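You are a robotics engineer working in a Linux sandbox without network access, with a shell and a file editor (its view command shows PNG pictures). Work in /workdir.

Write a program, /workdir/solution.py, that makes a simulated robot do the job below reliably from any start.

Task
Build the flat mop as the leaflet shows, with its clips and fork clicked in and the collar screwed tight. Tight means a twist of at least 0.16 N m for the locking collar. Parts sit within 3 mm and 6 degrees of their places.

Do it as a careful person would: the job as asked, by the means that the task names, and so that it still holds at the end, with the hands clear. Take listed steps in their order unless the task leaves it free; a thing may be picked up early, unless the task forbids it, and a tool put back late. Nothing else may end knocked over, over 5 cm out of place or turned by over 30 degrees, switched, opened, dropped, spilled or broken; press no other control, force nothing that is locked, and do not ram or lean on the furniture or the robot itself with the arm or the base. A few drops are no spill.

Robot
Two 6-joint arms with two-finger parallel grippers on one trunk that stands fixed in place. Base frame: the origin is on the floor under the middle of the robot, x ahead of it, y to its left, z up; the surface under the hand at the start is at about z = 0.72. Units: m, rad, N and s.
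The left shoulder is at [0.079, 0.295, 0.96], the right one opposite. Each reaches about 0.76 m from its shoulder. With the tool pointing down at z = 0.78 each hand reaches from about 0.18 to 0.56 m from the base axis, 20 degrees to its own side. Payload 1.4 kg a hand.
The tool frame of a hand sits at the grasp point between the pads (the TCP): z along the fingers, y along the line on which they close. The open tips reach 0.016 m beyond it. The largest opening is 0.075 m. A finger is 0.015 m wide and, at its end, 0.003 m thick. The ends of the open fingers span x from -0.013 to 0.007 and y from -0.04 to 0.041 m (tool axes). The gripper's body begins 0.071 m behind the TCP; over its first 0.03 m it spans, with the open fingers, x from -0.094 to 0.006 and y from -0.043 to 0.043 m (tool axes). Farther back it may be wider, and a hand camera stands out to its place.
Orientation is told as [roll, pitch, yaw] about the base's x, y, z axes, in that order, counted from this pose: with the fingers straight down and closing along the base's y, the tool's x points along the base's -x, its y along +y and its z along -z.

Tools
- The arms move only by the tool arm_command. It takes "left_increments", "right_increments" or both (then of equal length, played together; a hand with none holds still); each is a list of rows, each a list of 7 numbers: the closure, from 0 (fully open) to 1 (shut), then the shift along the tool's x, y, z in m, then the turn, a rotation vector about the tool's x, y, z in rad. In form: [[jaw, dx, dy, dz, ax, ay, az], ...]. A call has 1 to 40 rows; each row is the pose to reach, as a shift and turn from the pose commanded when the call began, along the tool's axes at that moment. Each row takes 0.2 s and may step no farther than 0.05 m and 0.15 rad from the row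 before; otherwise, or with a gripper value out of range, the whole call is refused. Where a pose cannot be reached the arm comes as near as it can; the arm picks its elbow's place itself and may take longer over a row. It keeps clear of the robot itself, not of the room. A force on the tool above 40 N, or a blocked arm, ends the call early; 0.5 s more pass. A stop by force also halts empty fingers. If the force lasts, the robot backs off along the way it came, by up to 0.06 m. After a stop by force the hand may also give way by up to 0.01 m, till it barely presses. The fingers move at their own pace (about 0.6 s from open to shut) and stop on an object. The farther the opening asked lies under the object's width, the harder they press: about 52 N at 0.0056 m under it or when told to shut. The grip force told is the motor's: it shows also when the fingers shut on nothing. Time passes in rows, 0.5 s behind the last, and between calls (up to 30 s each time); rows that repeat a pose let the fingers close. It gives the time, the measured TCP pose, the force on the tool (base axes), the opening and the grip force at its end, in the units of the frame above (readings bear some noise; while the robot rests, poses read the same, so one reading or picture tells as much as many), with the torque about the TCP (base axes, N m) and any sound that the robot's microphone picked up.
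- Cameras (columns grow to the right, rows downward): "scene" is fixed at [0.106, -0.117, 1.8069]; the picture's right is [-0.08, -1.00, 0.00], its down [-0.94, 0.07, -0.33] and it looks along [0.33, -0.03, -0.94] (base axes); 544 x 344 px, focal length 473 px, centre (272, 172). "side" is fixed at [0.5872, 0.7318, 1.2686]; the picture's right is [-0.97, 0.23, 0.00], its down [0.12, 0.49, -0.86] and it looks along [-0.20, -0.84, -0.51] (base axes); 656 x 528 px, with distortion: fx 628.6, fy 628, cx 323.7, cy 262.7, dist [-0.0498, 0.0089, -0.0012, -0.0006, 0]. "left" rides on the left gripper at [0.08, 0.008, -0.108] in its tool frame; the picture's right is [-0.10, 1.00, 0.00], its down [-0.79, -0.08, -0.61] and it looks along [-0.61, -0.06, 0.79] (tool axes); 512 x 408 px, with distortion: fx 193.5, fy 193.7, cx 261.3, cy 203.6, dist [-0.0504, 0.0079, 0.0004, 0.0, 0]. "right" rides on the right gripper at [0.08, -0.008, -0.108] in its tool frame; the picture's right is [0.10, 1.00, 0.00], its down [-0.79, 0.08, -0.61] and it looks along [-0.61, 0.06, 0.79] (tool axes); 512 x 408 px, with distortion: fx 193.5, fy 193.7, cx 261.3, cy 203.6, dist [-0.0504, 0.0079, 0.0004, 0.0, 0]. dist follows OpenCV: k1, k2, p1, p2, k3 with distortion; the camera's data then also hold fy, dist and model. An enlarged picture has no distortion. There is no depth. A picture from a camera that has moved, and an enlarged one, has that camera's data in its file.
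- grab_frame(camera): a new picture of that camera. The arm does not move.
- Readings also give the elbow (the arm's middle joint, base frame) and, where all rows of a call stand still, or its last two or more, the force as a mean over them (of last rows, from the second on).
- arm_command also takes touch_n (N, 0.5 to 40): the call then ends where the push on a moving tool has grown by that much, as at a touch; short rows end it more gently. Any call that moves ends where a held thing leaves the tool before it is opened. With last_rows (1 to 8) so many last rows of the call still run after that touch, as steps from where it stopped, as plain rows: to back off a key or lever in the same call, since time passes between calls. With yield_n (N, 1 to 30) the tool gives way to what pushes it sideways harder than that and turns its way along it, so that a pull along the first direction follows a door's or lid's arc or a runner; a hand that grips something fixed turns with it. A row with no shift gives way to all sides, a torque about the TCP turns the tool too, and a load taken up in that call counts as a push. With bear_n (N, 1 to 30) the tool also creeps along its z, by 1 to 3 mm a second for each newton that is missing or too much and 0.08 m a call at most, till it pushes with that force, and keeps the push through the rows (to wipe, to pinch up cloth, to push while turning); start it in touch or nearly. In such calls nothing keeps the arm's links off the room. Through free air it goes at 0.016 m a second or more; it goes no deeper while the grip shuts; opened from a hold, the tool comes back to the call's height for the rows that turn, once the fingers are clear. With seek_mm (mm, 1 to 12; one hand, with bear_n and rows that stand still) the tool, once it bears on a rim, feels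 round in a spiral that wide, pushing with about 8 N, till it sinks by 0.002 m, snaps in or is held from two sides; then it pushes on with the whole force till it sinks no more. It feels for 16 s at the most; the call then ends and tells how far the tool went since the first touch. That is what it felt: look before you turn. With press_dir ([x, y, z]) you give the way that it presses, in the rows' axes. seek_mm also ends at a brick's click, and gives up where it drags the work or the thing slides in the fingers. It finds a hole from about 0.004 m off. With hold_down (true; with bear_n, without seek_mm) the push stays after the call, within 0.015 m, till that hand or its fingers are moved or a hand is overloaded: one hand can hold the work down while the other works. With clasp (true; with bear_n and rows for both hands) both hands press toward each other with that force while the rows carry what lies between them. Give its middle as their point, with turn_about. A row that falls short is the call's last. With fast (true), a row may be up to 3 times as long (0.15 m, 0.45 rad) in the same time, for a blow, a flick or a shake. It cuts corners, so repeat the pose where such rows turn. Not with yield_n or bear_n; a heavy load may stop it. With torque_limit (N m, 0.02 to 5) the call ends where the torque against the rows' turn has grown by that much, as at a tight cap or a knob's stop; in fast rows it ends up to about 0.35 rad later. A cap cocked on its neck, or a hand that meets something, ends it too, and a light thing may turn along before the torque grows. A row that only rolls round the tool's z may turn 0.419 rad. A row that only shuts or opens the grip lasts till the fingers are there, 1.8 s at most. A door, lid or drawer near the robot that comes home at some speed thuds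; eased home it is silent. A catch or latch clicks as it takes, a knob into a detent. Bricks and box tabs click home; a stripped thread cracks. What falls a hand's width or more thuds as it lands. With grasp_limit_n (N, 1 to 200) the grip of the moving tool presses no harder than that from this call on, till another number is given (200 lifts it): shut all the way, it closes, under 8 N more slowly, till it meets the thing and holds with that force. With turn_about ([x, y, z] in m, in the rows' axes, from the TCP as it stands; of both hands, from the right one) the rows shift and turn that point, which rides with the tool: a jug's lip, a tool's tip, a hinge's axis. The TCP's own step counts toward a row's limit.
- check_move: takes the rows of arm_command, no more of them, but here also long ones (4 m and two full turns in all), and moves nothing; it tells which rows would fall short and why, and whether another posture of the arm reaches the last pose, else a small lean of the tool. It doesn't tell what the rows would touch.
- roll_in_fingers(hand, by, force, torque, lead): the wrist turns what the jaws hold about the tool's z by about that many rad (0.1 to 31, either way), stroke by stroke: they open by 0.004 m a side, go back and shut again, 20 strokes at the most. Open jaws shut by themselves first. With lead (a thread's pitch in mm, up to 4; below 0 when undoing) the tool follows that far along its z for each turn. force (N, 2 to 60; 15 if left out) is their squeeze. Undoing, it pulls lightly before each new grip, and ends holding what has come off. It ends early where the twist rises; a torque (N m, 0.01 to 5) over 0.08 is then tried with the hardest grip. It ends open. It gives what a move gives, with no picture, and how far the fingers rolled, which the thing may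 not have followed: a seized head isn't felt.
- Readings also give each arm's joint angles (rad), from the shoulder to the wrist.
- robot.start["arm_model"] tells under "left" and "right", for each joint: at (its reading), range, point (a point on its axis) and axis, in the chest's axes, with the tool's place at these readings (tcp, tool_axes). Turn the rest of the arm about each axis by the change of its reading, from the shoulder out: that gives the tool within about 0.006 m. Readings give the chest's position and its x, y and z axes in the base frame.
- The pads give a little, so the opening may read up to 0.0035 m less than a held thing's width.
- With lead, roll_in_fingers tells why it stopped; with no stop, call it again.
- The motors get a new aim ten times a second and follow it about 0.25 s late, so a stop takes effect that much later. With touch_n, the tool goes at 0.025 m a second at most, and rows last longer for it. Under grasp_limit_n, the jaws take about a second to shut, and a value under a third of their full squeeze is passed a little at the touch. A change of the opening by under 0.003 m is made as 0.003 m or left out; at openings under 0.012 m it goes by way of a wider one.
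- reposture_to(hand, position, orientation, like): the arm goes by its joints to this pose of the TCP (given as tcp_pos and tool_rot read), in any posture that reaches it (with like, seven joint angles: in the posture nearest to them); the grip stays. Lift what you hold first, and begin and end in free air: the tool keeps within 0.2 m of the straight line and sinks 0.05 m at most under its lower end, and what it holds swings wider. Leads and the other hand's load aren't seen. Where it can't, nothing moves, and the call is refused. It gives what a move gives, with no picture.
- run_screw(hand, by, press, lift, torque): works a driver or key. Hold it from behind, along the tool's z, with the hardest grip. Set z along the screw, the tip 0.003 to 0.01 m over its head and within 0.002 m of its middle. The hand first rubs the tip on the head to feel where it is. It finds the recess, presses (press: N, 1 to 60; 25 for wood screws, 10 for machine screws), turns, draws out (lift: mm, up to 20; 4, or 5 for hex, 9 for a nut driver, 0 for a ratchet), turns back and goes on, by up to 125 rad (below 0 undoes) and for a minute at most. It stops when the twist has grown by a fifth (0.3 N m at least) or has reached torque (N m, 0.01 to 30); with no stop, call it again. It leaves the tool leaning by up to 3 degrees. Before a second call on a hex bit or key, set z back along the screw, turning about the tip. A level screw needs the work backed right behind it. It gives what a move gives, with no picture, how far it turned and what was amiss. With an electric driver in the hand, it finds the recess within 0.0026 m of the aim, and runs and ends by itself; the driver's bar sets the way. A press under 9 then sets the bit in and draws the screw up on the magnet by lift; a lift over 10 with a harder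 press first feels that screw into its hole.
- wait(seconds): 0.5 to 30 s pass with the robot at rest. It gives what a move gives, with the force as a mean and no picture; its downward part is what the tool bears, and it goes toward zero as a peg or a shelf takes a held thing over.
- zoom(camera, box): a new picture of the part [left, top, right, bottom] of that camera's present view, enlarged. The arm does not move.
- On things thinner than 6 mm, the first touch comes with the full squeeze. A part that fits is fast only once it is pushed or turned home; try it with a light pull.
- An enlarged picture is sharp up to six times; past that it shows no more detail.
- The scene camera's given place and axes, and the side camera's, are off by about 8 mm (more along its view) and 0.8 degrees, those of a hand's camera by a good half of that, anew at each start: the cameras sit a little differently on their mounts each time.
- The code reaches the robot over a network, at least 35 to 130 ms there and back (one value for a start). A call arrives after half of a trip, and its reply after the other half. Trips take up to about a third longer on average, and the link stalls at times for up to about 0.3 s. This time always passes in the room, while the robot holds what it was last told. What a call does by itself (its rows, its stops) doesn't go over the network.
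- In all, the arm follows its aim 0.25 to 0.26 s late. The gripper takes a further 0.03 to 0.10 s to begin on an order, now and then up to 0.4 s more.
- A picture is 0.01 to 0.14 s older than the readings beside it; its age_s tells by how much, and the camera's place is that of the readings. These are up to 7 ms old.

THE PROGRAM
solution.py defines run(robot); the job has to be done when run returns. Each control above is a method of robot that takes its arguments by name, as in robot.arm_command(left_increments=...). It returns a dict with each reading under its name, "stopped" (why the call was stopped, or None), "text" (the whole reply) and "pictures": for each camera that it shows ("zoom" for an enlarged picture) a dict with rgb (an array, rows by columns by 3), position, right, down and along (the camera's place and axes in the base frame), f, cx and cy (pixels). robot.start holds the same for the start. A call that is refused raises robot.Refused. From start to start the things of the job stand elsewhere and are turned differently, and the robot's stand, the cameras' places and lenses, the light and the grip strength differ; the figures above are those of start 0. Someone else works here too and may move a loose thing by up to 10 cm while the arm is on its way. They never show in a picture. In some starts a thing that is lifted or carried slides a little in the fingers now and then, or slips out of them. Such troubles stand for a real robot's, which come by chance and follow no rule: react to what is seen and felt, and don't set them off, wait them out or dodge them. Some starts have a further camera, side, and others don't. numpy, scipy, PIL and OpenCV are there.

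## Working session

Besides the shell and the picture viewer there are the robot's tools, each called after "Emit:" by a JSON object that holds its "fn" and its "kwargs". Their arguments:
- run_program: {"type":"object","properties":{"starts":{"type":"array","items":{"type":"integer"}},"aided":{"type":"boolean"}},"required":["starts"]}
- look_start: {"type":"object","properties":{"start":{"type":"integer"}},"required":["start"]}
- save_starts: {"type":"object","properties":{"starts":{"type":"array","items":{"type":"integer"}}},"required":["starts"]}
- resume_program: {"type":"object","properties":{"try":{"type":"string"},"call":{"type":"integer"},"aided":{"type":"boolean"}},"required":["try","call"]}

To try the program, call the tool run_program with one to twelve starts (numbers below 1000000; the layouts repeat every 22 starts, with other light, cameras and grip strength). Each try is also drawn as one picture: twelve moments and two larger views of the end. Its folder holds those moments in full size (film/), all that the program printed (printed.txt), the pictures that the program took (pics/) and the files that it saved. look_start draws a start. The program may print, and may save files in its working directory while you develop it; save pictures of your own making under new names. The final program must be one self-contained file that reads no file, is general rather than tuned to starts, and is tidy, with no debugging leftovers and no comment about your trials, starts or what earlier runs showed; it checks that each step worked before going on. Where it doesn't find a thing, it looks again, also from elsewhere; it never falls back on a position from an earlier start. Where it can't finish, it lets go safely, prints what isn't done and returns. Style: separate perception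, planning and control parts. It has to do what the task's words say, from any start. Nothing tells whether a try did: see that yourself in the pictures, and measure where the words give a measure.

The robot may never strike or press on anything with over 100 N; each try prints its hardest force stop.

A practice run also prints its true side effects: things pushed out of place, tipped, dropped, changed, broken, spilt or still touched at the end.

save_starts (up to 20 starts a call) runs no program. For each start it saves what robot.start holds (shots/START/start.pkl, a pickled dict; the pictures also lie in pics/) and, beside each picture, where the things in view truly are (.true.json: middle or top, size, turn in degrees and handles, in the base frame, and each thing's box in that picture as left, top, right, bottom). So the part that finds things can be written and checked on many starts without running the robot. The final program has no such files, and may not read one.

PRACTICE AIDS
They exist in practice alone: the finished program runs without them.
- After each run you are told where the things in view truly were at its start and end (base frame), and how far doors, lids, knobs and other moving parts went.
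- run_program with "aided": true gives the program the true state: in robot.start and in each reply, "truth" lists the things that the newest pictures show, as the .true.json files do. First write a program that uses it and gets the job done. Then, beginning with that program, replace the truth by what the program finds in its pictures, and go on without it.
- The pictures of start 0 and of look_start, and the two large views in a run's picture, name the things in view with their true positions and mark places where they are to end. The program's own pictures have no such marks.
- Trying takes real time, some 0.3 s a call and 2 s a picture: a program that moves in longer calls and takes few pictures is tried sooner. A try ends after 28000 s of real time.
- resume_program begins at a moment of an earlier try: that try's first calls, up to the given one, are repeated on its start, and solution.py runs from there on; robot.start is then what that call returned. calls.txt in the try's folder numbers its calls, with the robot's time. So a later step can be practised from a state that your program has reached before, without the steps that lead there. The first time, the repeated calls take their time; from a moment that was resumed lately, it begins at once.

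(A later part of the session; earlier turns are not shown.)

```bash
cd /workdir && cat src/e_vision.py
```

```text
# =============================================================================
# Perception: the cameras and what is known of the table
# =============================================================================

def camera_pose(picture):
    axes = np.c_[picture["right"], picture["down"], picture["along"]]
    return pose(Rotation.from_matrix(axes).as_matrix(), picture["position"])


def around(points, radius):
    """Six points at that distance from each of these."""
    return (np.reshape(points, (-1, 1, 3)) + radius * np.vstack([np.eye(3), -np.eye(3)])).reshape(-1, 3)


def table_patch(xs, ys):
    return np.array(list(itertools.product(xs, ys, (TABLE_Z, TABLE_Z + 0.05))))


class Cameras:
    """Takes enlarged pictures of chosen places and gives each one its camera's true pose."""

    def __init__(self, link, arms):
        self.link, self.arms = link, arms
        self.lenses = {name: link.readings["pictures"][name] for name in ("scene", *HANDS)}
        self.mounts = {name: camera_pose(lens) for name, lens in self.lenses.items()}
        for hand, arm in arms.items():
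            self.mounts[hand] = inv(arm.reading) @ self.mounts[hand]
        self.chromas = {name: (0.0, 0.0) for name in self.lenses}

    def pose(self, name):
        return self.arms[name].tool @ self.mounts[name] if name in HANDS else self.mounts[name]

    def frame(self, name, points):
        """The part of the camera's plain picture that holds these points."""
        lens = self.lenses[name]
        size = np.array(lens["rgb"].shape[1::-1])
        if points is None:
            return [0, 0, *map(int, size)]
        local = apply(inv(self.pose(name)), points)
        rays = np.clip(local[:, :2] / np.maximum(local[:, 2:], 0.01), -1.6, 1.6)
        k1, k2 = lens.get("dist", (0, 0))[:2]
        squares = (rays**2).sum(axis=1, keepdims=True)
        uv = np.clip((lens["cx"], lens["cy"]) + lens["f"] * rays * (1 + k1 * squares + k2 * squares**2), 0, size)
        half = size / 2 * np.clip((np.ptp(uv, axis=0) / size).max(), 1 / 6, 1)
        middle = np.clip((uv.min(axis=0) + uv.max(axis=0)) / 2, half, size - half)
        return [int(v) for v in np.r_[middle - half, middle + half]]

    def look(self, name, points=None):
        reply = self.link.call("zoom", camera=name, box=self.frame(name, points))
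        picture, blockers = reply["pictures"]["zoom"], []
        for hand, arm in self.arms.items():
            if hand == name or name not in HANDS:
                solids = finger_solids(arm.width) + (HAND_BODY[:1] if hand == name else HAND_BODY)
                blockers += [solid.moved(arm.tool) for solid in solids]
        return View(picture["rgb"], self.pose(name), picture["f"], (picture["cx"] - 0.5, picture["cy"] - 0.5),
                    self.chromas[name], blockers)

    def balance(self, name):
        """Learns the table's colour in this camera's pictures; gives its whole view."""
        view = self.look(name)
        uv = view.project(disc(0.2, 0.01) + (0.45, -0.1, TABLE_Z))
        self.chromas[name] = view.table_chroma = np.median(chroma(sample(view.image, uv[view.shows(uv)])), axis=1)
        return view

    def fit_mount(self, hand):
        """Corrects a hand camera's place by the open fingers that it shows; tells whether they were clear."""
        arm = self.arms[hand]
        view = self.look(hand, apply(arm.tool, mm((20, 57, 10), (-20, -57, 10))))
        view.camera, view.blockers = self.mounts[hand], []
        fit = fit_fingertips(view, arm.width)
        if fit.support > 0.8:
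            self.mounts[hand] = inv(fit.pose) @ self.mounts[hand]
        return fit.support > 0.8

    def align(self, name, seen, true):
        """Corrects the scene camera's place by a thing on the table whose true pose has become known."""
        if name not in HANDS:
            correction = nudge(shift(seen[:3, 3]), gap(seen, true) * (1, 1, 1, 0, 0, 1)) @ shift(-seen[:3, 3])
            self.mounts[name] = correction @ self.mounts[name]

    def tiles(self, name):
        """Views that together cover the table."""
        return [self.look(name, table_patch(xs, (y - 0.23, y + 0.23)))
                for y in (-0.45, -0.08, 0.29) for xs in ((0.2, 0.52), (0.46, 0.8))]


class World:
    """Where the plate, the parts and the things around them are."""

    def __init__(self, calibration):
        self.calibration = calibration
        self.built, self.loose = [], []
        self.stand = self.leaflet = self.bare = None
        self.wall = -0.55

    @property
    def plate(self):
        return self.calibration.plate()

    def built_things(self):
        return [Thing(PLATE, self.plate)] + [Thing(kind, self.plate @ seat) for kind, seat in self.built]

    def fixtures(self):
        return self.built_things() + [thing for thing in (self.stand, self.leaflet) if thing]

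    def assembly(self):
        """The shape of the plate with the parts on it; those that may lie loosely only block the view."""
        return sum(((kind.shape if kind in (CLIP, FORK, SOCKET) else kind.shape.faceless(3 * MM)).moved(seat)
                    for kind, seat in self.built), PLATE.shape)

    def free_seats(self, step):
        return [seat for seat in step.seats if not any(seat is taken for _, taken in self.built)]

    def obstacles(self, without=None):
        solids = [box((-1, -2, 0), (2, self.wall + 0.01, 2)), box((-1, 0.58, 0), (2, 2, 1.05))]
        solids += [solid for thing in self.built_things() for solid in thing.solids]
        solids += [thing.hull.grown(5 * MM) for thing in self.loose if thing is not without]
        fixed = (self.stand, 2 * MM), (self.leaflet, 15 * MM)
        return solids + [thing.hull.grown(margin) for thing, margin in fixed if thing]

    def blockers(self, without=None):
        return [solid for thing in self.fixtures() + self.loose if thing is not without for solid in thing.solids]


@dataclass
class Load:
    """A part in a hand: where it lay, and its poses in the tool's frame as last seen and as gripped or slid to."""
    hand: str
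    kind: Kind
    width: float
    lay: np.ndarray
    pose: np.ndarray
    gripped: np.ndarray
    troubles: int = 0

    @property
    def cloud(self):
        return apply(self.pose, self.kind.cloud)

    @property
    def grasp(self):
        return Grasp(inv(self.pose), self.width)


def find_plate(cameras, world, name):
    """The pose of the plate, with what is built on it, wherever a camera sees it."""
    assembly, fits = copy(PLATE), []
    assembly.shape = world.assembly()
    for place in [world.plate[:3, 3]] * bool(world.built) + teal_patches(cameras.balance(name)):
        poses = [PLATE.twin_near(T, world.plate) for T in rest_poses(PLATE, place)]
        fits.append(find_near(assembly, poses, cameras.look(name, around(place, 0.19)), 0.06, 10))
        if fits[-1].score > SURE:
            break
    best = best_fit(fits)
    if best.score < LIKELY:
        raise Trouble("the plate is not in sight")
    return best.pose


def fit_plate(cameras, world, hand, radius=0.0, close_ups=(), load=None):
    """Fits the plate in a hand's view; with a radius, it is first searched for that far around its last place."""
    arm, T = cameras.arms[hand], world.plate
    views = [cameras.look(hand, around(apply(T, PLATE.hull.corners), 0.01 + radius)), *close_ups]
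    things = world.loose + [world.stand] + [load and Thing(load.kind, arm.tool @ load.pose)]
    blockers = [solid for thing in things if thing for solid in thing.solids]
    shape, starts = world.assembly(), [T]
    if radius:
        turned, grain = [T @ turn(Z * a * radius) for a in (-4, -2, 0, 2, 4)], max(3 * MM, radius / 6)
        starts += match(shape, turned, disc(radius, grain), views[0], grain, blockers, keep=2)
    if radius > 0.02:
        starts.append(find_near(PLATE, turned[1:4], views[0], radius, 10, blockers).pose)
    fit = best_fit(fit_edges(shape, T, views, belief(0.01, 0.05), 4 * MM, blockers) for T in starts)
    if fit.score < 0.45:
        raise Trouble("the plate is not where it was")
    return fit


def sight_plate(cameras, world, hand, *hints):
    """Fits the plate in a hand's view, which corrects both its place and the arm's errors; gives its pose.

    What this view tells little about is taken from the earlier ones.
    """
    arm, fit = cameras.arms[hand], fit_plate(cameras, world, hand, *hints)
    in_tool = inv(arm.tool) @ fit.pose
    world.calibration.update(hand, arm.reading, fit)
    seen, known = arm.tool @ in_tool, belief(1.2 * MM, 0.3 * DEG)
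    step = np.linalg.solve(fit.information / 4 + known, known @ gap(seen, world.plate))
    note("   fused", step[:3] * 1000, step[3:] / DEG, "of", gap(seen, world.plate)[:3] * 1000)
    return nudge(seen, step)


def sight_load(view, tool, load, blockers=()):
    """The load as a view shows it in the fingers, where it may have slid or, if nothing else fits, swung far.

    One that other things hide is taken to sit as before.
    """
    pads, held = tool @ shift(PADS), shift(-PADS) @ load.gripped
    shape, last = load.kind.shape.moved(held), tool @ load.pose @ inv(held)
    shown, whole = (len(visible_edges(shape, last, view, solids).points) for solids in (blockers, ()))
    if shown < min(whole / 2, 35):
        return load
    prior = belief(mm(1.5, 0.5, 1.5), 0.5 * DEG, tool[:3, :3])
    fit = kept = fit_edges(shape, last, [view], prior, 2.5 * MM, blockers, pads)
    prior = belief(mm(3, 0.5, 3), np.array([0.7, 2, 0.7]) * DEG, tool[:3, :3])
    for swings, needed in (((0,), 0), (range(-42, 43, 6), 0), (range(-108, 109, 6), SURE)):
        swung = [pads @ turn(Y * a * DEG) for a in swings]
        starts = match(shape, swung, disc(0.014, 2 * MM, tool[:3, 0], tool[:3, 2]), view, 2 * MM, blockers)
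        slid = best_fit((fit_edges(shape, T, [view], prior, 3 * MM, blockers) for T in starts), kept)
        note("   slid?", kept.score, slid.score, gap(pads, slid.pose)[:3] @ tool[:3, :3] * 1000, gap(pads, slid.pose)[3:] @ tool[:3, 1] / DEG)
        agreeing = slid.support * slid.count / (fit.support * fit.count + 1e-9)
        better = slid.score > fit.score + 0.18 and agreeing > 1 or slid.score > fit.score and agreeing > 1.5
        if better and slid.score > needed:
            fit = slid
        if fit.score > 0.45 and fit.count > 25:
            break
    if fit.score < 0.25:
        raise Trouble(f"the {load.kind.name} is not seen in the fingers")
    seen = inv(tool) @ fit.pose @ held
    return replace(load, pose=seen, gripped=load.gripped if fit is kept else seen)


def sight_thing(cameras, world, hand, thing, radius):
    """The pose of a loose thing within the radius of its last place, and the hand's view that shows it.

    The socket looks much the same after a quarter turn, and is taken to be turned as before.
    """
    kind, blockers = thing.kind, world.blockers(thing)
    view = cameras.look(hand, around(thing.hull.corners, radius + 0.005))
    lean = 2 * DEG if kind is TUBE else 0.6 * DEG
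    prior = belief((0.02, 0.02, 2.5 * MM), (lean, lean, 0.3))
    turns = (0,) if not kind.period and thing.pose[2, 2] > 0.9 else (-10, 0, 10)
    poses = [turn(Z * a * DEG, thing.middle) @ thing.pose for a in turns]
    fits = [fit_edges(kind.shape, T, [view], prior, 3 * MM, blockers)
            for T in match(kind.shape, poses, disc(radius, 2 * MM), view, 2 * MM, blockers, keep=2)]
    if kind is not TUBE and all(fit.score < 0.7 for fit in fits):
        fits.append(find_near(kind, rest_poses(kind, thing.middle), view, radius, 2, blockers))
    fit = best_fit(fits)
    if fit.score < 0.8 and floor_at([Thing(PLATE, world.plate)], thing.hull.corners[:, None] + ring(0.01, 0, 6)).any():
        leaning = find_leaning(kind, thing.pose, view, radius, blockers)
        fit = leaning if leaning.score > fit.score + 0.1 else fit
    if fit.score < LIKELY:
        raise Trouble(f"the {kind.name} is not where it was")
    if kind is SOCKET and abs(fit.pose[:3, 0] @ thing.pose[:3, 0]) < 0.7:
        fit = fit_edges(kind.shape, fit.pose @ QUARTER_TURN, [view], prior, 2 * MM, blockers)
    return fit.pose, view


def sight_tube(view, foot, blockers):
    """The pose of the tube, which leans by its play over the pose of its foot."""
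    fits = []
    for T in match(TUBE.shape, [foot], disc(0.02, 1.5 * MM), view, 1.5 * MM, blockers):
        T = pose(align(Z, apply(T, TUBE_LENGTH * Z) - foot[:3, 3]) @ foot[:3, :3], foot[:3, 3])
        fits.append(fit_edges(TUBE.shape, T, [view], belief(1.5 * MM, 4 * DEG), 2 * MM, blockers, foot))
    fit = best_fit(fits)
    if fit.score < LIKELY or angle(fit.pose[:3, 2], Z) > 5 * DEG:
        raise Trouble("the tube is not seen in the socket")
    return fit.pose


def sight_knob(view, place):
    """Where the end of the tube's knob is, near a place under the collar; or None."""
    shape, prior = knob_shape(), belief(mm(5, 5, 1), 0.2 * DEG)
    starts = match(shape, [shift(place)], disc(7 * MM, 1 * MM), view, 1 * MM)
    fits = [fit_edges(shape, T, [view], prior, 1.5 * MM) for T in starts]
    fit = max(fits, key=lambda fit: fit.support, default=NO_FIT)
    return fit.pose[:3, 3] if fit.support > 0.7 else None


def sight_seated(view, step, seat, blockers):
    """The fit of a part in its seat or anywhere on the last of its way there. A pin that is far out hangs its head."""
    kind, stages = step.kind, [(seat, np.arange(-min(step.depth, 0.04), 2 * MM, 1.5 * MM))]
    if kind is PIN:
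        stages = [(seat, mm(*np.arange(-25, 2, 1.5))), (seat @ DROOP, mm(*np.arange(-39, -20, 1.5)))]
    starts = []
    for T, depths in stages:
        rolled = [T @ turn(X * a * DEG) for a in (range(-40, 41, 10) if kind is PIN else [0])]
        starts += match(kind.shape, rolled, np.outer(depths, T[:3, :3] @ step.way), view, 1.5 * MM, blockers)
    shifts, turns = ((3, 0.8, 0.8), (10, 2, 2)) if kind is PIN else ((2, 2, 2), (2, 2, 2))
    prior = belief(mm(*shifts), np.array(turns) * DEG, seat[:3, :3])
    fit = fit_edges(kind.shape, seat, [view], prior, 2.5 * MM, blockers)
    for T in starts:
        other = fit_edges(kind.shape, T, [view], prior, 2.5 * MM, blockers)
        fit = other if other.score > fit.score + 0.05 else fit
    return fit
```

```bash
cd /workdir && cat src/i_worker.py src/l_main.py
```

```text
# =============================================================================
# Control: looking around, taking and putting down
# =============================================================================

class Worker:
    """Moves the arms among the things on the table and keeps the world up to date."""

    def __init__(self, robot):
        self.link, calibration = Link(robot), Calibration()
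        self.arms = {hand: Arm(self.link, hand, calibration) for hand in HANDS}
        self.cameras, self.world = Cameras(self.link, self.arms), World(calibration)
        self.load = None
        self.unknown, self.mistaken = [], []
        self.looked_from = {hand: [parked(hand)] for hand in HANDS}

    def space(self, hand):
        solids = self.world.obstacles() + self.unknown
        return Space(hand, self.world.calibration, solids, self.arms[other_hand(hand)].joints)

    def cargo(self, hand):
        return self.load.cloud if self.load and self.load.hand == hand else None

    def travel(self, hand, joints):
        arm, space = self.arms[hand], self.space(hand)
        for margin in mm(22, 13, 7):
            route = space.route(arm.joints, joints, arm.width, self.cargo(hand), margin)
            if route is not None:
                return arm.travel(route)
        raise Trouble(f"the {hand} arm finds no free way")

    def park(self, *hands):
        for hand in hands:
            if joint_distance(self.arms[hand].joints, parked(hand)) > 0.03:
                self.travel(hand, parked(hand))

    @contextmanager
    def overlooking(self, hand):
        """Turns a parked hand's camera to the middle of the table for a while."""
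        self.travel(hand, parked(hand, 0.3))
        yield
        self.park(hand)

    def go(self, hand, tool):
        self.park(other_hand(hand))
        self.travel(hand, inverse(hand, tool)[0])

    def free_hands(self, point):
        """The hands that hold nothing, the one nearer to a point first."""
        hands = [hand for hand in HANDS if self.cargo(hand) is None]
        return sorted(hands, key=lambda hand: np.linalg.norm(point - ARM_BASE[hand]))

    def look_at(self, target, distances, hands=None, across=0 * Z):
        """Brings a hand's camera to a target, from a posture unlike the last ones; gives the hand."""
        for direction, hand in itertools.product((across, 0 * Z), hands or self.free_hands(target)):
            self.park(other_hand(hand))
            choices = viewpoints(self.space(hand), target, distances, self.arms[hand].width, direction)
            if choices:
                earlier = self.looked_from[hand]
                earlier.append(max(choices, key=lambda q: min(np.linalg.norm(q - other) for other in earlier[-4:])))
                self.travel(hand, earlier[-1])
                return hand
        raise Trouble("no hand gets a view of the place")

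    @contextmanager
    def keeping_high(self):
        """Keeps the arms above the parts, while it is not known where they lie."""
        self.unknown = [box((0.15, -1, 0), (1, 1, TABLE_Z + 0.085))]
        if self.world.stand:
            self.unknown.append(drum(((0.04, 0), (0.04, 0.23)), self.world.stand.pose, 12))
        try:
            yield
        finally:
            self.unknown = []

    def spot_plate(self):
        """Finds the plate with the scene camera, or else with a hand's; gives that camera's name and the pose seen."""
        for name in ("scene", *self.free_hands(self.world.plate[:3, 3])):
            with self.overlooking(name) if name in HANDS else nullcontext(), suppress(Trouble):
                seen = find_plate(self.cameras, self.world, name)
                self.world.calibration.loosen_plate(0.02, seen)
                return name, seen
        raise Trouble("the plate is not in sight")

    def wake(self):
        """Parks the arms over whatever lies below them, and fits the cameras and the arms to the scene."""
        world, cameras = self.world, self.cameras
        for hand, arm in self.arms.items():
            self.unknown = [box((0.3, -1, 0), (1, 1, min(arm.tool[2, 3] - 0.03, 0.99)))]
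            world.wall = min(-0.62, arm.tool[1, 3] - 0.1)
            if arm.width < WIDEST - 2 * MM:
                arm.open_to(WIDEST)
            self.park(hand)
        (finder, seen), mounted = self.spot_plate(), {}
        for hand in HANDS:
            with self.overlooking(hand), suppress(Trouble):
                cameras.balance(hand)
                mounted[hand] = cameras.fit_mount(hand)
                sight_plate(cameras, world, hand, 0.05)
        cameras.align(finder, seen, world.plate)
        views = cameras.tiles("scene") + [cameras.look("right")]
        world.leaflet = find_leaflet([cameras.look("scene"), views[-1]], world.plate)
        world.stand = next(iter(search(STAND, views, world.built_things(), 1, doubt=6)), None)
        world.wall = right_edge(bare_table(views))
        with self.keeping_high():
            for hand, count in itertools.product(HANDS[::-1], range(4)):
                with suppress(Trouble):
                    self.look_at(world.plate[:3, 3], (0.25, 0.3, 0.36, 0.43, 0.5), [hand])
                    mounted[hand] = mounted[hand] or cameras.fit_mount(hand)
                    sight_plate(cameras, world, hand, 0.03 if count < 2 else 0.012)
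            self.park(*HANDS)

    def outlooks(self):
        """Sets of views of the table: from the scene camera first, then from the hands at more and more places."""
        cameras = self.cameras
        views = cameras.tiles("scene")
        self.world.bare = bare_table(views + [cameras.look("right")])
        yield views
        for hand in HANDS[::-1]:
            with self.overlooking(hand):
                views = cameras.tiles(hand)
            yield views
        for y, x in itertools.product((-0.42, -0.12, 0.18), (0.35, 0.6)):
            with suppress(Trouble):
                with self.keeping_high():
                    hand = self.look_at(np.array([x, y, TABLE_Z]), (0.3, 0.36, 0.43, 0.5))
                yield [cameras.look(hand, table_patch((x - 0.16, x + 0.16), (y - 0.18, y + 0.18)))]

    def relocate_plate(self):
        """Finds the plate anew, wherever it may have got to."""
        finder, seen = self.spot_plate()
        for hand in self.free_hands(seen[:3, 3]):
            with self.overlooking(hand), suppress(Trouble):
                sight_plate(self.cameras, self.world, hand, 0.03)
                break
        self.cameras.align(finder, seen, self.world.plate)

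    def survey(self, kinds, fallen=False):
        """Finds the plate, the stand and the loose parts of these kinds, which may have fallen."""
        world = self.world
        self.park(*HANDS)
        world.loose = []
        self.relocate_plate()
        found = {kind: [] for kind in (STAND, TUBE, CLIP, COLLAR, PIN, FORK, SOCKET) if kind in kinds or kind is STAND}
        for views in self.outlooks():
            known = world.built_things() + [world.leaflet] * bool(world.leaflet)
            for kind in found:
                count = max(kinds.count(kind), 1)
                if kind is TUBE and found[STAND]:
                    found[TUBE] = find_tube(views, found[STAND][0], known, found[TUBE], self.mistaken)
                elif sum(thing.score > GOOD for thing in found[kind]) < count:
                    found[kind] = search(kind, views, known, count, fallen and kind is not STAND,
                                         found=found[kind], mistaken=self.mistaken)
                known += [thing for thing in found[kind][:count] if thing.score > FAINT]
            world.stand = next((thing for thing in known if thing.kind is STAND), world.stand)
            world.loose = [thing for thing in known if thing.kind in kinds and thing in found[thing.kind]]
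            if found[STAND] and sum(thing.score > GOOD for thing in world.loose) == len(kinds):
                break
        if not world.stand:
            raise Trouble("the stand is not in sight")
        world.wall = min([world.wall] + [thing.hull.low[1] - 0.04 for thing in world.fixtures() + world.loose
                                         if thing.score > GOOD and thing.kind is not LEAFLET])

    def examine(self, thing, across=0 * Z):
        """Measures a loose thing's pose from nearby; gives the view."""
        hand = self.look_at(thing.middle, (0.17, 0.21, 0.26, 0.32, 0.4), across=across)
        return self.measure(thing, hand, 0.025)

    def orient(self, socket):
        """Finds which way an upright socket's cross hole runs, which shows only from the side."""
        evidence, blockers = 0.0, self.world.blockers(socket)
        for _ in range(5):
            view = self.examine(socket, across=Z)
            evidence += hole_shown(socket.pose, view, blockers) - hole_shown(socket.pose @ QUARTER_TURN, view, blockers)
            note("HOLE", evidence, np.abs(unit(apply(inv(socket.pose), view.eye))))
            if abs(evidence) > 1.2:
                break
        if evidence < 0:
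            socket.pose = socket.pose @ QUARTER_TURN

    def measure(self, thing, hand, radius):
        try:
            seen, view = sight_thing(self.cameras, self.world, hand, thing, radius)
        except Trouble:
            self.mistaken.append(thing)
            raise
        thing.pose = thing.kind.twin_near(seen, thing.pose)
        return view

    def grip(self, visit, thing):
        """Grips a part as a visit says, after a close look at it; tells whether it lay as the visit supposed."""
        arm, planned = self.arms[visit.hand], thing.pose
        self.park(other_hand(arm.hand))
        arm.open_to(visit.grasp.width + FINGER_GAP)
        hover = visit.tool @ shift(-STAND_OFF * Z)
        self.go(arm.hand, hover)
        approach = Approach(arm, hover, hover[:3, 2])
        approach.settle(hover)
        self.measure(thing, arm.hand, 0.02)
        tool = thing.pose @ inv(planned) @ visit.tool
        change = gap(visit.tool, tool)
        if np.linalg.norm(change[:3]) > 10 * MM or np.linalg.norm(change[3:]) > 6 * DEG:
            return False
        approach.settle(tool @ shift(-STAND_OFF * Z), 1 * MM)
        with arm.way_back(visit.grasp.width + FINGER_GAP):
            for back, allowed in mm((30, 9), (10, 7), (0, 5.5)):
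                arm.slide(tool @ shift(-back * Z), 0.006)
                miss = (inv(tool) @ arm.tool)[:3, 3] + back * Z
                note("pick miss", miss * 1000)
                if np.linalg.norm(miss - max(miss[2], 0) / 2 * Z) > allowed:
                    raise Trouble(f"the fingers met something on the way to the {thing.kind.name}")
            off = gap(shift(PADS), inv(arm.tool) @ tool @ shift(PADS)) * (1, 0, 1, 0, 1, 0)
            arm.open_to(0)
            if abs(arm.width + 1.5 * MM - visit.grasp.width) > 5 * MM:
                raise Trouble(f"the fingers missed the {thing.kind.name}")
        self.world.loose.remove(thing)
        in_hand = nudge(shift(PADS), off) @ shift(-PADS) @ inv(visit.grasp.tool)
        self.load = Load(arm.hand, thing.kind, visit.grasp.width, thing.pose, in_hand, in_hand)
        return True

    def pick(self, visit, thing):
        if self.grip(visit, thing):
            arm = self.arms[visit.hand]
            arm.slide(shift(visit.station.out) @ arm.tool, 0.008)
            self.check_load()
        return self.load is not None

    def holds(self):
        return self.load is not None and abs(self.arms[self.load.hand].width + 1.5 * MM - self.load.width) < 8 * MM

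    def check_load(self, also=()):
        """Measures how the part sits in the fingers; gives the view, which also holds the further points."""
        load, arm = self.load, self.arms[self.load.hand]
        if not self.holds():
            raise Trouble(f"the {load.kind.name} has slipped out of the fingers")
        corners = apply(arm.tool @ load.pose, load.kind.hull.corners)
        view = self.cameras.look(load.hand, around([*corners, *also], 0.012))
        self.load = sight_load(view, arm.tool, load, self.world.blockers())
        return view

    def check_room(self, planned, tool):
        """Makes sure that the hand can still take the load, which may have slid since the plan, to a tool's pose."""
        load = self.load
        swung = np.linalg.norm(gap(planned.pose, load.pose)[3:]) > 25 * DEG
        if swung or load.gripped is not planned.gripped and not self.space(load.hand).admits(tool, load.width):
            raise Trouble(f"the {load.kind.name} has slid too far in the fingers")

    def let_go(self):
        """Opens the fingers and draws them back."""
        load, self.load = self.load, None
        arm = self.arms[load.hand]
        arm.open_to(load.width + FINGER_GAP * 0.8)
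        arm.slide(arm.tool @ shift(-STAND_OFF * Z), 0.008)

    def put_down(self, visit):
        """Sets the held part down at a station on the way, and looks where it has come to lie."""
        arm, planned = self.arms[visit.hand], self.load
        self.go(arm.hand, shift(visit.station.out) @ visit.tool)
        with suppress(Trouble):
            self.check_load()
        tool = visit.pose @ inv(self.load.pose)
        self.check_room(planned, tool)
        Approach(arm, tool, -Z).settle(shift(0.01 * Z) @ tool, 2 * MM)
        arm.slide(shift(-3 * MM * Z) @ tool, 0.002)
        note("down", gap(tool, arm.tool)[:3] * 1000, arm.push)
        arm.relax()
        thing = Thing(self.load.kind, self.load.kind.twin_near(visit.station.pose, visit.pose))
        self.let_go()
        self.world.loose.append(thing)
        self.measure(thing, arm.hand, 0.01)
def note(*a): pass
# =============================================================================
# Control: the whole job
# =============================================================================

MOST_TROUBLES = 10
MISHAPS = Trouble, ValueError, LookupError


class Builder(Fitter):
    """Works through the leaflet's steps, and takes up again what went wrong."""

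    def __init__(self, robot):
        super().__init__(robot)
        self.awake = self.tight = self.done = False

    def missing(self):
        """The kinds of the parts that should lie loose."""
        kinds = [step.kind for step in STEPS[len(self.world.built):]]
        if self.load:
            kinds.remove(self.load.kind)
        return kinds

    @staticmethod
    def purpose(step, kind, T):
        """The step, if a part that lies so is to be taken for it. A socket that has fallen is first stood up."""
        return step if kind is step.kind and (kind is not SOCKET or T[2, 2] > 0.9) else None

    def choose(self, step):
        """The visit that takes the next part for a step, or else one that is in its way; and that part."""
        world = self.world
        things = sorted((thing for thing in world.loose if thing.kind is step.kind), key=lambda thing: -thing.score)
        if not things:
            raise Trouble(f"no {step.kind.name} is in sight")
        fallen = step.kind is not FORK and things[0].pose[2, 2] < 0.7
        for closely, thing in itertools.product((False, True)[int(fallen):], things):
            if closely:
                self.examine(thing)
            if self.purpose(step, SOCKET, thing.pose):
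                self.orient(thing)
            with suppress(Trouble):
                return plan_pick(world, self.purpose(step, thing.kind, thing.pose), thing), thing
        other = plan_clearing(world, self.purpose(step, things[0].kind, things[0].pose), things[0])
        return plan_pick(world, None, other), other

    def bring(self, step):
        """Brings a part to its seat, with as many new grips as that needs."""
        for _ in range(12):
            if self.load is None and not self.pick(*self.choose(step)):
                continue
            visit = plan_place(self.world, self.purpose(step, self.load.kind, self.load.lay), self.load)
            if visit.station.seat is not None:
                checkpoint(self, "holding")
                self.insert(step, visit)
                return self.secure(visit.hand)
            self.put_down(visit)
        raise Trouble(f"the {step.kind.name} does not get to its seat")

    def proceed(self):
        """Does the next thing that is due."""
        if not self.awake:
            self.wake()
            self.awake = True
            self.survey(self.missing())
        elif self.last and not self.last.secured:
            self.secure()
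        elif len(self.world.built) < len(STEPS):
            checkpoint(self, f"step {len(self.world.built)}")
            self.bring(STEPS[len(self.world.built)])
        elif not self.tight:
            checkpoint(self, "screw")
            Screwing(self).run()
            self.tight = True
        else:
            self.review()
            self.park(*HANDS)
            self.done = True
            print("Done." if self.link.latched else "Not done: click the fork in")

    def review(self):
        """Makes sure that the collar has gone down its thread, and makes good what screwing it has worked loose."""
        off = self.inspect(STEP_OF[COLLAR], COLLAR_SEAT)
        if off is None or off[2, 3] > 3.5 * MM:
            self.tight = False
            raise Trouble("the collar is not down")
        checkpoint(self, "review")
        self.refasten()
        self.dress_pin()

    def recover(self):
        """Looks at everything anew. A part that gives trouble twice is put down, to be taken afresh.

        If that is the pin, the socket may be at fault and is fitted anew.
        """
        if not self.holds():
            self.load = None
        if not self.awake:
            return
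        self.survey(self.missing(), fallen=True)
        if self.last and self.last.step.kind is SOCKET:
            self.last.secured = False
        if self.load:
            self.load.troubles += 1
            kind = self.load.kind
            if self.load.troubles > 1 and kind is not TUBE:
                self.put_down(plan_place(self.world, None, self.load))
                if kind is PIN and self.world.built[-1][0] is SOCKET:
                    self.unfit(STEP_OF[SOCKET], np.eye(4))

    def build(self):
        troubles, troubled = [], False
        while not self.done:
            try:
                if troubled:
                    self.recover()
                troubled = False
                self.proceed()
            except MISHAPS as trouble:
                print(f"Trouble: {trouble}.")
                note("TROUBLE", trouble, "" if isinstance(trouble, Trouble) else traceback.format_exc()[-900:])
                checkpoint(self, "trouble")
                troubled = True
                troubles.append(len(self.world.built))
                if troubles.count(troubles[-1]) >= MOST_TROUBLES:
                    return self.give_up()

    def give_up(self):
        """Puts down what a hand holds, parks the arms and tells what is not done."""
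        for anywhere in (True, True, False):
            with suppress(*MISHAPS):
                if self.holds():
                    load = self.load
                    back = Visit(load.hand, Station(load.lay, 0.06 * Z), load.lay, load.grasp)
                    self.put_down(plan_place(self.world, None, load) if anywhere else back)
        for hand in HANDS:
            with suppress(*MISHAPS):
                self.park(hand)
        fitted = len(self.world.built) - bool(self.last and not self.last.secured)
        left = [f"fit the {step.kind.name}" for step in STEPS[fitted:]]
        print("Not done:", ", ".join(left + ["tighten the collar"] * (not self.tight) + ["set the pin square"]))


def run(robot):
    Builder(robot).build()
```

```bash
cd /workdir && cat src/d_perception.py; cat /tmp/t3.py /tmp/t4.py
```

```text
# =============================================================================
# Perception: fitting shapes to pictures
# =============================================================================

CLEAR_COLOURS = (TEAL, YELLOW, RED, WOOD)
OUTLINE_DOUBT = 0.07 * MM


def sample(image, uv):
    """The image's values at pixel places (..., 2)."""
    flat = uv.reshape(-1, 2).astype(np.float32)
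    grid = np.resize(flat, (-(-max(len(flat), 1) // 1024), 1024, 2))
    values = cv2.remap(image, grid, None, cv2.INTER_LINEAR, borderMode=cv2.BORDER_REPLICATE)
    return values.reshape((-1,) + image.shape[2:])[:len(flat)].reshape(uv.shape[:-1] + image.shape[2:])


def thinned(count, most):
    return np.unique(np.linspace(0, count - 1, min(count, most)).astype(int))


def chroma(rgb):
    """Logarithms of red and of blue against green."""
    logs = np.log(rgb + 2.0)
    return logs[..., 0] - logs[..., 1], logs[..., 2] - logs[..., 1]


class View:
    """An undistorted picture with its camera's pose, the table's chroma in it and the solids that block it."""

    def __init__(self, rgb, camera, f, centre, table_chroma, blockers=()):
        self.image = cv2.GaussianBlur(rgb.astype(np.float32), (0, 0), 0.8)
        self.camera, self.f, self.centre = camera, f, np.asarray(centre, float)
        self.table_chroma, self.blockers = table_chroma, list(blockers)

    @property
    def eye(self):
        return self.camera[:3, 3]

    def project(self, points):
        local = (points - self.eye) @ self.camera[:3, :3]
        return self.centre + self.f * local[..., :2] / np.maximum(local[..., 2:], 1e-3)

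    def shows(self, uv, border=3):
        return ((uv > border) & (uv < np.array(self.image.shape[1::-1]) - 1 - border)).all(axis=-1)

    def scale(self, point):
        """Pixels for each metre at that point."""
        return self.f / max((point - self.eye) @ self.camera[:3, 2], 0.02)

    @cached_property
    def tints(self):
        """Red and blue against the table's, and the brightness against the picture's, as logarithms."""
        smooth = cv2.GaussianBlur(self.image, (0, 0), 0.9)
        red, blue = chroma(smooth)
        light = np.log(smooth.mean(axis=2) + 2)
        return red - self.table_chroma[0], blue - self.table_chroma[1], light - np.percentile(light[::8, ::8], 70)

    @cached_property
    def likeness(self):
        """For each colour, how much each pixel looks like it, from 0 to 1."""
        red, blue, light = self.tints
        teal, scarlet = ramp(-red, 0.25, 0.5), ramp(red, 0.42, 0.65) * ramp(blue, -0.45, -0.25)
        yellow = ramp(-blue - red, 0.3, 0.55) * (1 - scarlet) * ramp(-blue, 0.2, 0.45)
        plain = (1 - teal) * (1 - ramp(red, 0.15, 0.35))
        maps = {TEAL: teal, YELLOW: yellow, RED: scarlet,
                DARK: plain * ramp(blue - red, 0.05, 0.2) * ramp(-light, 0.25, 0.6),
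                GREY: plain * ramp(blue - red, 0.0, 0.13) * ramp(light, -1.1, -0.6),
                WOOD: ramp(red - blue, 0.22, 0.4) * ramp(red, 0.08, 0.17) * (1 - scarlet) * (1 - yellow),
                METAL: plain * ramp(blue - red, -0.2, -0.05), CLOTH: plain}
        return [maps[colour].astype(np.float32) for colour in COLOURS]

    def like(self, colours, uv):
        """The likeness at pixel places (n, ..., 2) to each one's own colour (n)."""
        result = np.zeros(uv.shape[:-1], np.float32)
        for colour in np.unique(colours):
            result[colours == colour] = sample(self.likeness[colour], uv[colours == colour])
        return result

    @cached_property
    def edge_field(self):
        """Thin edges as vectors of their doubled angle, longer where they are clearer."""
        dx, dy = (cv2.Sobel(self.image, cv2.CV_32F, *order, scale=1 / 4) for order in ((1, 0), (0, 1)))
        doubled = np.dstack([(dx * dx - dy * dy).sum(axis=2), 2 * (dx * dy).sum(axis=2)])
        power = np.linalg.norm(doubled, axis=2) + 1e-6
        strength = np.sqrt(power) / (self.image.mean(axis=2) + 25)
        ridge = strength > 0.85 * cv2.dilate(strength, np.ones((3, 3)))
        return doubled * (ridge * ramp(strength, 0.04, 0.16) / power)[..., None]


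@dataclass
class Edges:
    """The edge samples of a shape that one view shows, in the shape's frame and in the picture."""
    points: np.ndarray
    uv: np.ndarray
    across: np.ndarray
    colour: np.ndarray
    outline: np.ndarray
    weight: np.ndarray
    outside: np.ndarray


def visible_edges(shape, T, view, blockers=(), most=400):
    eye = apply(inv(T), view.eye)
    ray = unit(eye - shape.edges[:, :3])
    a, b = (shape.edges[:, 6:9] * ray).sum(axis=1), (shape.edges[:, 9:12] * ray).sum(axis=1)
    flat = (shape.edges[:, 6:9] * shape.edges[:, 9:12]).sum(axis=1)
    contour, opening = a * b < 0, flat > 0.9999
    crease = (np.minimum(a, b) > 0.17) & (opening | (flat < 0.85))
    keep = np.flatnonzero((contour | crease) & (np.abs((shape.edges[:, 3:6] * ray).sum(axis=1)) < 0.96))
    keep = keep[view.shows(view.project(apply(T, shape.edges[keep, :3])))]
    keep = keep[thinned(len(keep), most)]
    core, tangent, left, right, rest = np.split(shape.edges[keep], [3, 6, 9, 12], axis=1)
    a, b, contour, opening, flat = a[keep, None], b[keep, None], contour[keep], opening[keep], flat[keep, None]
    normal = unit(np.where(contour[:, None], left * np.abs(b) + right * np.abs(a), left + right))
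    points, colour = core + rest[:, :1] * normal, rest[:, 1].astype(int)
    sharp = core + rest[:, :1] * (left + right) / (1 + np.maximum(flat, 0))
    world = apply(T, points)
    seen = ~hidden(shape.solids, eye, sharp + 0.1 * MM * normal, -0.03 * MM)
    seen &= ~hidden([*view.blockers, *blockers], view.eye, world + unit(view.eye - world) * 2.5 * MM, 1 * MM)
    seen &= (colour != DARK) | ~hidden(view.blockers, view.eye, 3 * world - 2 * view.eye, 1 * MM)
    outside = points + 2 * MM * normal
    outline = contour.copy()
    for solid, its_colour in zip(shape.solids, shape.colours):
        outline &= (colour != its_colour) | ~solid.crossed(eye, 3 * (points + 1 * MM * normal) - 2 * eye)
    uv = view.project(world)
    along = unit(view.project(apply(T, points + 0.1 * MM * tangent)) - uv)
    across = np.c_[-along[:, 1], along[:, 0]]
    across *= np.where(((view.project(apply(T, outside)) - uv) * across).sum(axis=1) < 0, -1, 1)[:, None]
    weight = np.where(outline | opening, 1.0, 0.35)
    return Edges(*(column[seen] for column in (points, uv, across, colour, outline, weight, outside)))


def visible_skin(shape, T, view, blockers=(), most=120):
    """Points of the skin that the view shows, in the shape's frame, and their colours."""
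    eye = apply(inv(T), view.eye)
    facing = (unit(eye - shape.skin[:, :3]) * shape.skin[:, 3:6]).sum(axis=1)
    skin = shape.skin[facing > 0.15 + 0.7 * (np.arange(len(facing)) * 0.618 % 1)]
    skin = skin[view.shows(view.project(apply(T, skin[:, :3])))]
    skin = skin[thinned(len(skin), most)]
    seen = ~hidden(shape.solids, eye, skin[:, :3] + 0.2 * MM * skin[:, 3:6])
    seen &= ~hidden([*view.blockers, *blockers], view.eye, apply(T, skin[:, :3]), 0.5 * MM)
    return skin[seen, :3], skin[seen, 6].astype(int)


def trace(view, edges, reach):
    """For each sample, the likeliest picture edge within reach pixels across it: its place and clearness."""
    reach = int(np.clip(np.ceil(reach), 2, 40))
    steps = np.arange(-reach - 3, reach + 4)
    lines = edges.uv[:, None] + steps[:, None] * edges.across[:, None]
    along = np.c_[edges.across[:, 1], -edges.across[:, 0]][:, None]
    profile = sum(sample(view.image, lines + side * along) for side in (-2.6, -1.3, 0, 1.3, 2.6)) / 5
    slope = np.linalg.norm(profile[:, 2:] - profile[:, :-2], axis=2)[:, 1:-1]
    before, here, after = slope[:, :-2], slope[:, 1:-1], slope[:, 2:]
    contrast = here / (profile[:, 3:-3].mean(axis=2) + 25)
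    like = view.like(edges.colour, lines)
    inner, outer = like[:, :-6], like[:, 6:]
    doubt = np.where(np.isin(edges.colour, CLEAR_COLOURS), 0.08, 0.45)[:, None]
    fitting = doubt + (1 - doubt) * inner * np.where(edges.outline[:, None], 1 - 0.9 * outer, outer)
    merit = ((here >= before) & (here > after)) * contrast / (contrast + 0.15) * fitting
    best = (merit * np.exp(-(steps[3:-3] / reach) ** 2)).argmax(axis=1)
    before, here, after, contrast, fitting, merit = (
        column[np.arange(len(best)), best] for column in (before, here, after, contrast, fitting, merit))
    curvature = np.minimum(before - 2 * here + after, -1e-6)
    offset = steps[3:-3][best] + np.clip((before - after) / (2 * curvature), -0.5, 0.5)
    clearness = (merit > 0) * ramp(contrast, 0.03, 0.11) * ramp(fitting, 0, 0.45)
    return edges.uv + offset[:, None] * edges.across, clearness


def belief(shifts, turns, axes=np.eye(3)):
    """The information on a pose that is known within these spreads along and about the given axes."""
    both = np.kron(np.eye(2), axes)
    return both @ np.diag(1 / np.r_[np.broadcast_to(shifts, 3), np.broadcast_to(turns, 3)] ** 2) @ both.T


@dataclass
class Fit:
    """A shape's pose from pictures; the pictures' own information on it and how well they bear it out."""
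    pose: np.ndarray
    information: np.ndarray
    support: float
    colour: float
    count: int

    @property
    def score(self):
        return self.support * (0.4 + 0.6 * self.colour) * min(1.0, self.count / 25)


NO_FIT = Fit(np.eye(4), np.zeros((6, 6)), 0.0, 0.0, 0)


def best_fit(fits, default=NO_FIT):
    return max(fits, key=lambda fit: fit.score, default=default)


def fit_edges(shape, T, views, prior, reach=3 * MM, blockers=(), expected=None):
    """Moves the shape from T onto the views' edges; the prior holds it near the expected pose."""
    expected = T if expected is None else expected
    middle = shape.corners.mean(axis=0)
    reaches = [reach, reach]
    while reaches[-1] > 0.9 * MM:
        reaches.append(reaches[-1] * 0.6)
    for reach in reaches + reaches[-1:]:
        found = []
        for view in views:
            edges = visible_edges(shape, T, view, blockers)
            if len(edges.points):
                scale = view.scale(apply(T, middle))
                found.append((view, edges, scale, *trace(view, edges, reach * scale)))
        for _ in range(3):
            information, pull, agreed, total, count = np.zeros((6, 6)), np.zeros(6), 0.0, 1e-9, 0
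            for view, edges, scale, targets, clearness in found:
                world = apply(T, edges.points)
                local = (world - view.eye) @ view.camera[:3, :3]
                miss = ((targets - view.project(world)) * edges.across).sum(axis=1)
                slope = np.c_[edges.across, -(edges.across * local[:, :2]).sum(axis=1) / local[:, 2]]
                slope = slope * view.f / local[:, 2:] @ view.camera[:3, :3].T
                jacobian = np.c_[slope, np.cross(world - T[:3, 3], slope)]
                swelling = edges.outline * scale
                spread = np.hypot(0.35, 0.25 * reach * scale)
                weight = edges.weight * clearness / (1 + (miss / (2 * spread)) ** 2) ** 2 / (3 * spread**2)
                coupling = jacobian.T @ (weight * swelling)
                firmness = weight @ swelling**2 + 1 / OUTLINE_DOUBT**2
                information += jacobian.T @ (jacobian * weight[:, None]) - np.outer(coupling, coupling) / firmness
                pull += jacobian.T @ (weight * miss) - coupling * (weight @ (swelling * miss)) / firmness
                agreed += edges.weight @ (clearness * (np.abs(miss) < np.hypot(0.9, 0.5 * MM * scale)))
                total, count = total + edges.weight.sum(), count + len(miss)
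            T = nudge(T, np.linalg.solve(information + prior, pull + prior @ gap(T, expected)))
    likes = [np.zeros(1)]
    for view in views:
        points, colours = visible_skin(shape, T, view, blockers)
        likes.append(view.like(colours, view.project(apply(T, points))))
    return Fit(T, information, agreed / total, float(np.concatenate(likes).mean()), count)


def match(shape, poses, offsets, view, grain, blockers=(), keep=3):
    """The few poses, each shifted by one of the offsets, that look most like the view, for a grid of that grain."""
    blur = max(0.55 * grain * view.scale(apply(poses[0], shape.corners.mean(axis=0))), 0.7)
    edge_field = cv2.GaussianBlur(view.edge_field, (0, 0), blur) * max(1.0, 1.3 * blur)
    ranked = []
    for T in poses:
        edges = visible_edges(shape, T, view, blockers, most=140)
        skin, colours = visible_skin(shape, T, view, blockers, most=50)
        if len(edges.points) < 12 or not len(skin) or not edges.outline.any():
            continue
        doubled = np.c_[edges.across[:, 0] ** 2 - edges.across[:, 1] ** 2, 2 * edges.across.prod(axis=1)]
        fringe = (edges.points + (edges.outside - edges.points) * grain / (2 * MM))[edges.outline][::2]
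        on_edges, inside, outside = (view.project(apply(T, points)[:, None] + offsets)
                                     for points in (edges.points, skin, fringe))
        lines = np.minimum((sample(edge_field, on_edges) * doubled[:, None]).sum(axis=2), 1)
        merit = (edges.weight @ (lines * view.shows(on_edges, 0)) / edges.weight.sum()
                 + (view.like(colours, inside) * view.shows(inside, 0)).mean(axis=0)
                 - 0.7 * view.like(edges.colour[edges.outline][::2], outside).mean(axis=0))
        ranked += [(merit[k], shift(offsets[k]) @ T) for k in np.argsort(-merit)[:6]]
    best = []
    for _, T in sorted(ranked, key=lambda item: -item[0]):
        steps = [gap(T, other) for other in best]
        if all(np.linalg.norm(step[:3]) > 2.5 * grain or np.linalg.norm(step[3:]) > 0.4 for step in steps):
            best.append(T)
            if len(best) == keep:
                break
    return best


def disc(radius, grain, u=X, v=Y):
    """Offsets on a grid in the plane of u and v."""
    steps = np.arange(-int(radius / grain), int(radius / grain) + 1) * grain
    a, b = (column.ravel() for column in np.meshgrid(steps, steps))
    return (np.outer(a, u) + np.outer(b, v))[np.hypot(a, b) <= radius]


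def find_leaning(kind, T, view, radius, blockers):
    """The best fit of a part that may be propped up on something, within the radius of a pose."""
    step, middle = min(8 * MM / kind.radius, 15 * DEG), apply(T, kind.middle)
    poses = [turn(tip, middle) @ T for tip in (0 * Z, *ring(step, 0, 6), *ring(2 * step, 0, 12))]
    offsets = np.vstack([disc(radius, 2.5 * MM) + z * Z for z in mm(-9, 0, 9)])
    prior = belief((0.02, 0.02, 6 * MM), (step / 2, step / 2, 0.3))
    starts = [T] + match(kind.shape, poses, offsets, view, 2.5 * MM, blockers, keep=4)
    return best_fit(fit_edges(kind.shape, start, [view], prior, 4 * MM, blockers) for start in starts)


def rest_poses(kind, place, rests=None):
    """Ways in which a part may lie with its middle, or the tube with its knob, over a place, turned in small steps."""
    poses, (step, off) = [], (4 * DEG, -0.095) if kind is TUBE else (12 * DEG, 0)
    for rest in kind.rests[:rests]:
        period = kind.period if abs(rest[2, 2]) > 0.99 else 2 * np.pi
        poses += [shift((*place[:2], 0)) @ turn(Z * a) @ rest @ shift(off * Z)
                  for a in np.arange(0, max(period, 0.01), step)]
    return poses


def find_near(kind, poses, view, radius, doubt=1.0, blockers=()):
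    """The best fit of a part on the table within the radius of these poses; doubt widens the camera's errors."""
    grain = max(kind.radius / 12, 2 * MM)
    prior = belief((0.02, 0.02, 1.5 * MM * doubt), (0.4 * DEG * doubt, 0.4 * DEG * doubt, 0.3))
    starts = match(kind.shape, poses, disc(radius, grain), view, grain, blockers)
    fits = [fit_edges(kind.shape, T, [view], prior, 1.6 * grain, blockers) for T in starts]
    return best_fit(fits, replace(NO_FIT, pose=poses[0]))
from D import *
import S
S.note=lambda *a: print('     ',*a)
w=ckworld('068_start21/ck_377.pkl'); d=w.d; load=w.load
print(gap(load.gripped,load.pose))
def mk(n):
    f=f'/workdir/runs/067_start21/pics/{n}_zoom'; j=json.load(open(f+'.json')); rgb=cv2.imread(f+'.png')[...,::-1].copy()
    v=View(rgb,d['mounts']['right'],j['f'],(j['cx']-.5,j['cy']-.5),d['chromas']['right'],finger_solids(0.0208)+HAND_BODY[:1]); v.rgb=rgb; return v,j
ims=[]; first=load
for n in (428,431,434,439,444,467,473,507,530,553,576,581,589,612,634,657,660,667,673):
    v,j=mk(n)
    try: load=sight_load(v,np.eye(4),load)
    except Trouble as t: print(t)
    g=gap(first.pose,load.pose)
    print(n,'foot',(g[:3]*1000).round(1),'turn',(g[3:]/DEG).round(1),'cam',np.round(j['position'],3), np.round(j['along'],2))
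    im=overlay(v,TUBE.shape,load.pose,str(n)); ims.append(im[:,60:400])
sheet(ims[3:13],5)
from D import *
import S
w=ckworld('068_start21/ck_377.pkl'); d=w.d; load=w.load
def mk(n):
    f=f'/workdir/runs/067_start21/pics/{n}_zoom'; j=json.load(open(f+'.json')); rgb=cv2.imread(f+'.png')[...,::-1].copy()
    v=View(rgb,d['mounts']['right'],j['f'],(j['cx']-.5,j['cy']-.5),d['chromas']['right'],finger_solids(0.0208)+HAND_BODY[:1]); v.rgb=rgb; return v,j
pads,held=shift(PADS),shift(-PADS)@load.gripped
shape=TUBE.shape.moved(held)
prior=belief(mm(3,0.5,3),np.array([0.7,2,0.7])*DEG)
ims=[]
for n in (428,444,467,473,507,581,673):
    v,j=mk(n); row=[]; fits=[]
    for a in range(-6,25,3):
        st=match(shape,[pads@turn(Y*a*DEG)],disc(0.014,2*MM,X,Z),v,2*MM)
        f=best_fit(fit_edges(shape,T,[v],prior,3*MM) for T in st); g=gap(pads,f.pose); fits.append(f)
        row.append('%d:%.2f/n%d(%.0f %.0f %.1f)'%(a,f.score,f.count,g[0]*1e3,g[2]*1e3,g[4]/DEG))
    t=time.time(); st=match(shape,[pads@turn(Y*a*DEG) for a in range(-42,43,3)],disc(0.014,2*MM,X,Z),v,2*MM)
    print(n,' '.join(row)); print('   all',[(gap(pads,T)[[0,2,4]]*(1e3,1e3,1/DEG)).round() for T in st],time.time()-t)
    ims.append(overlay(v,shape,best_fit(fits).pose,str(n))[:,60:400])
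sheet(ims,4)
```

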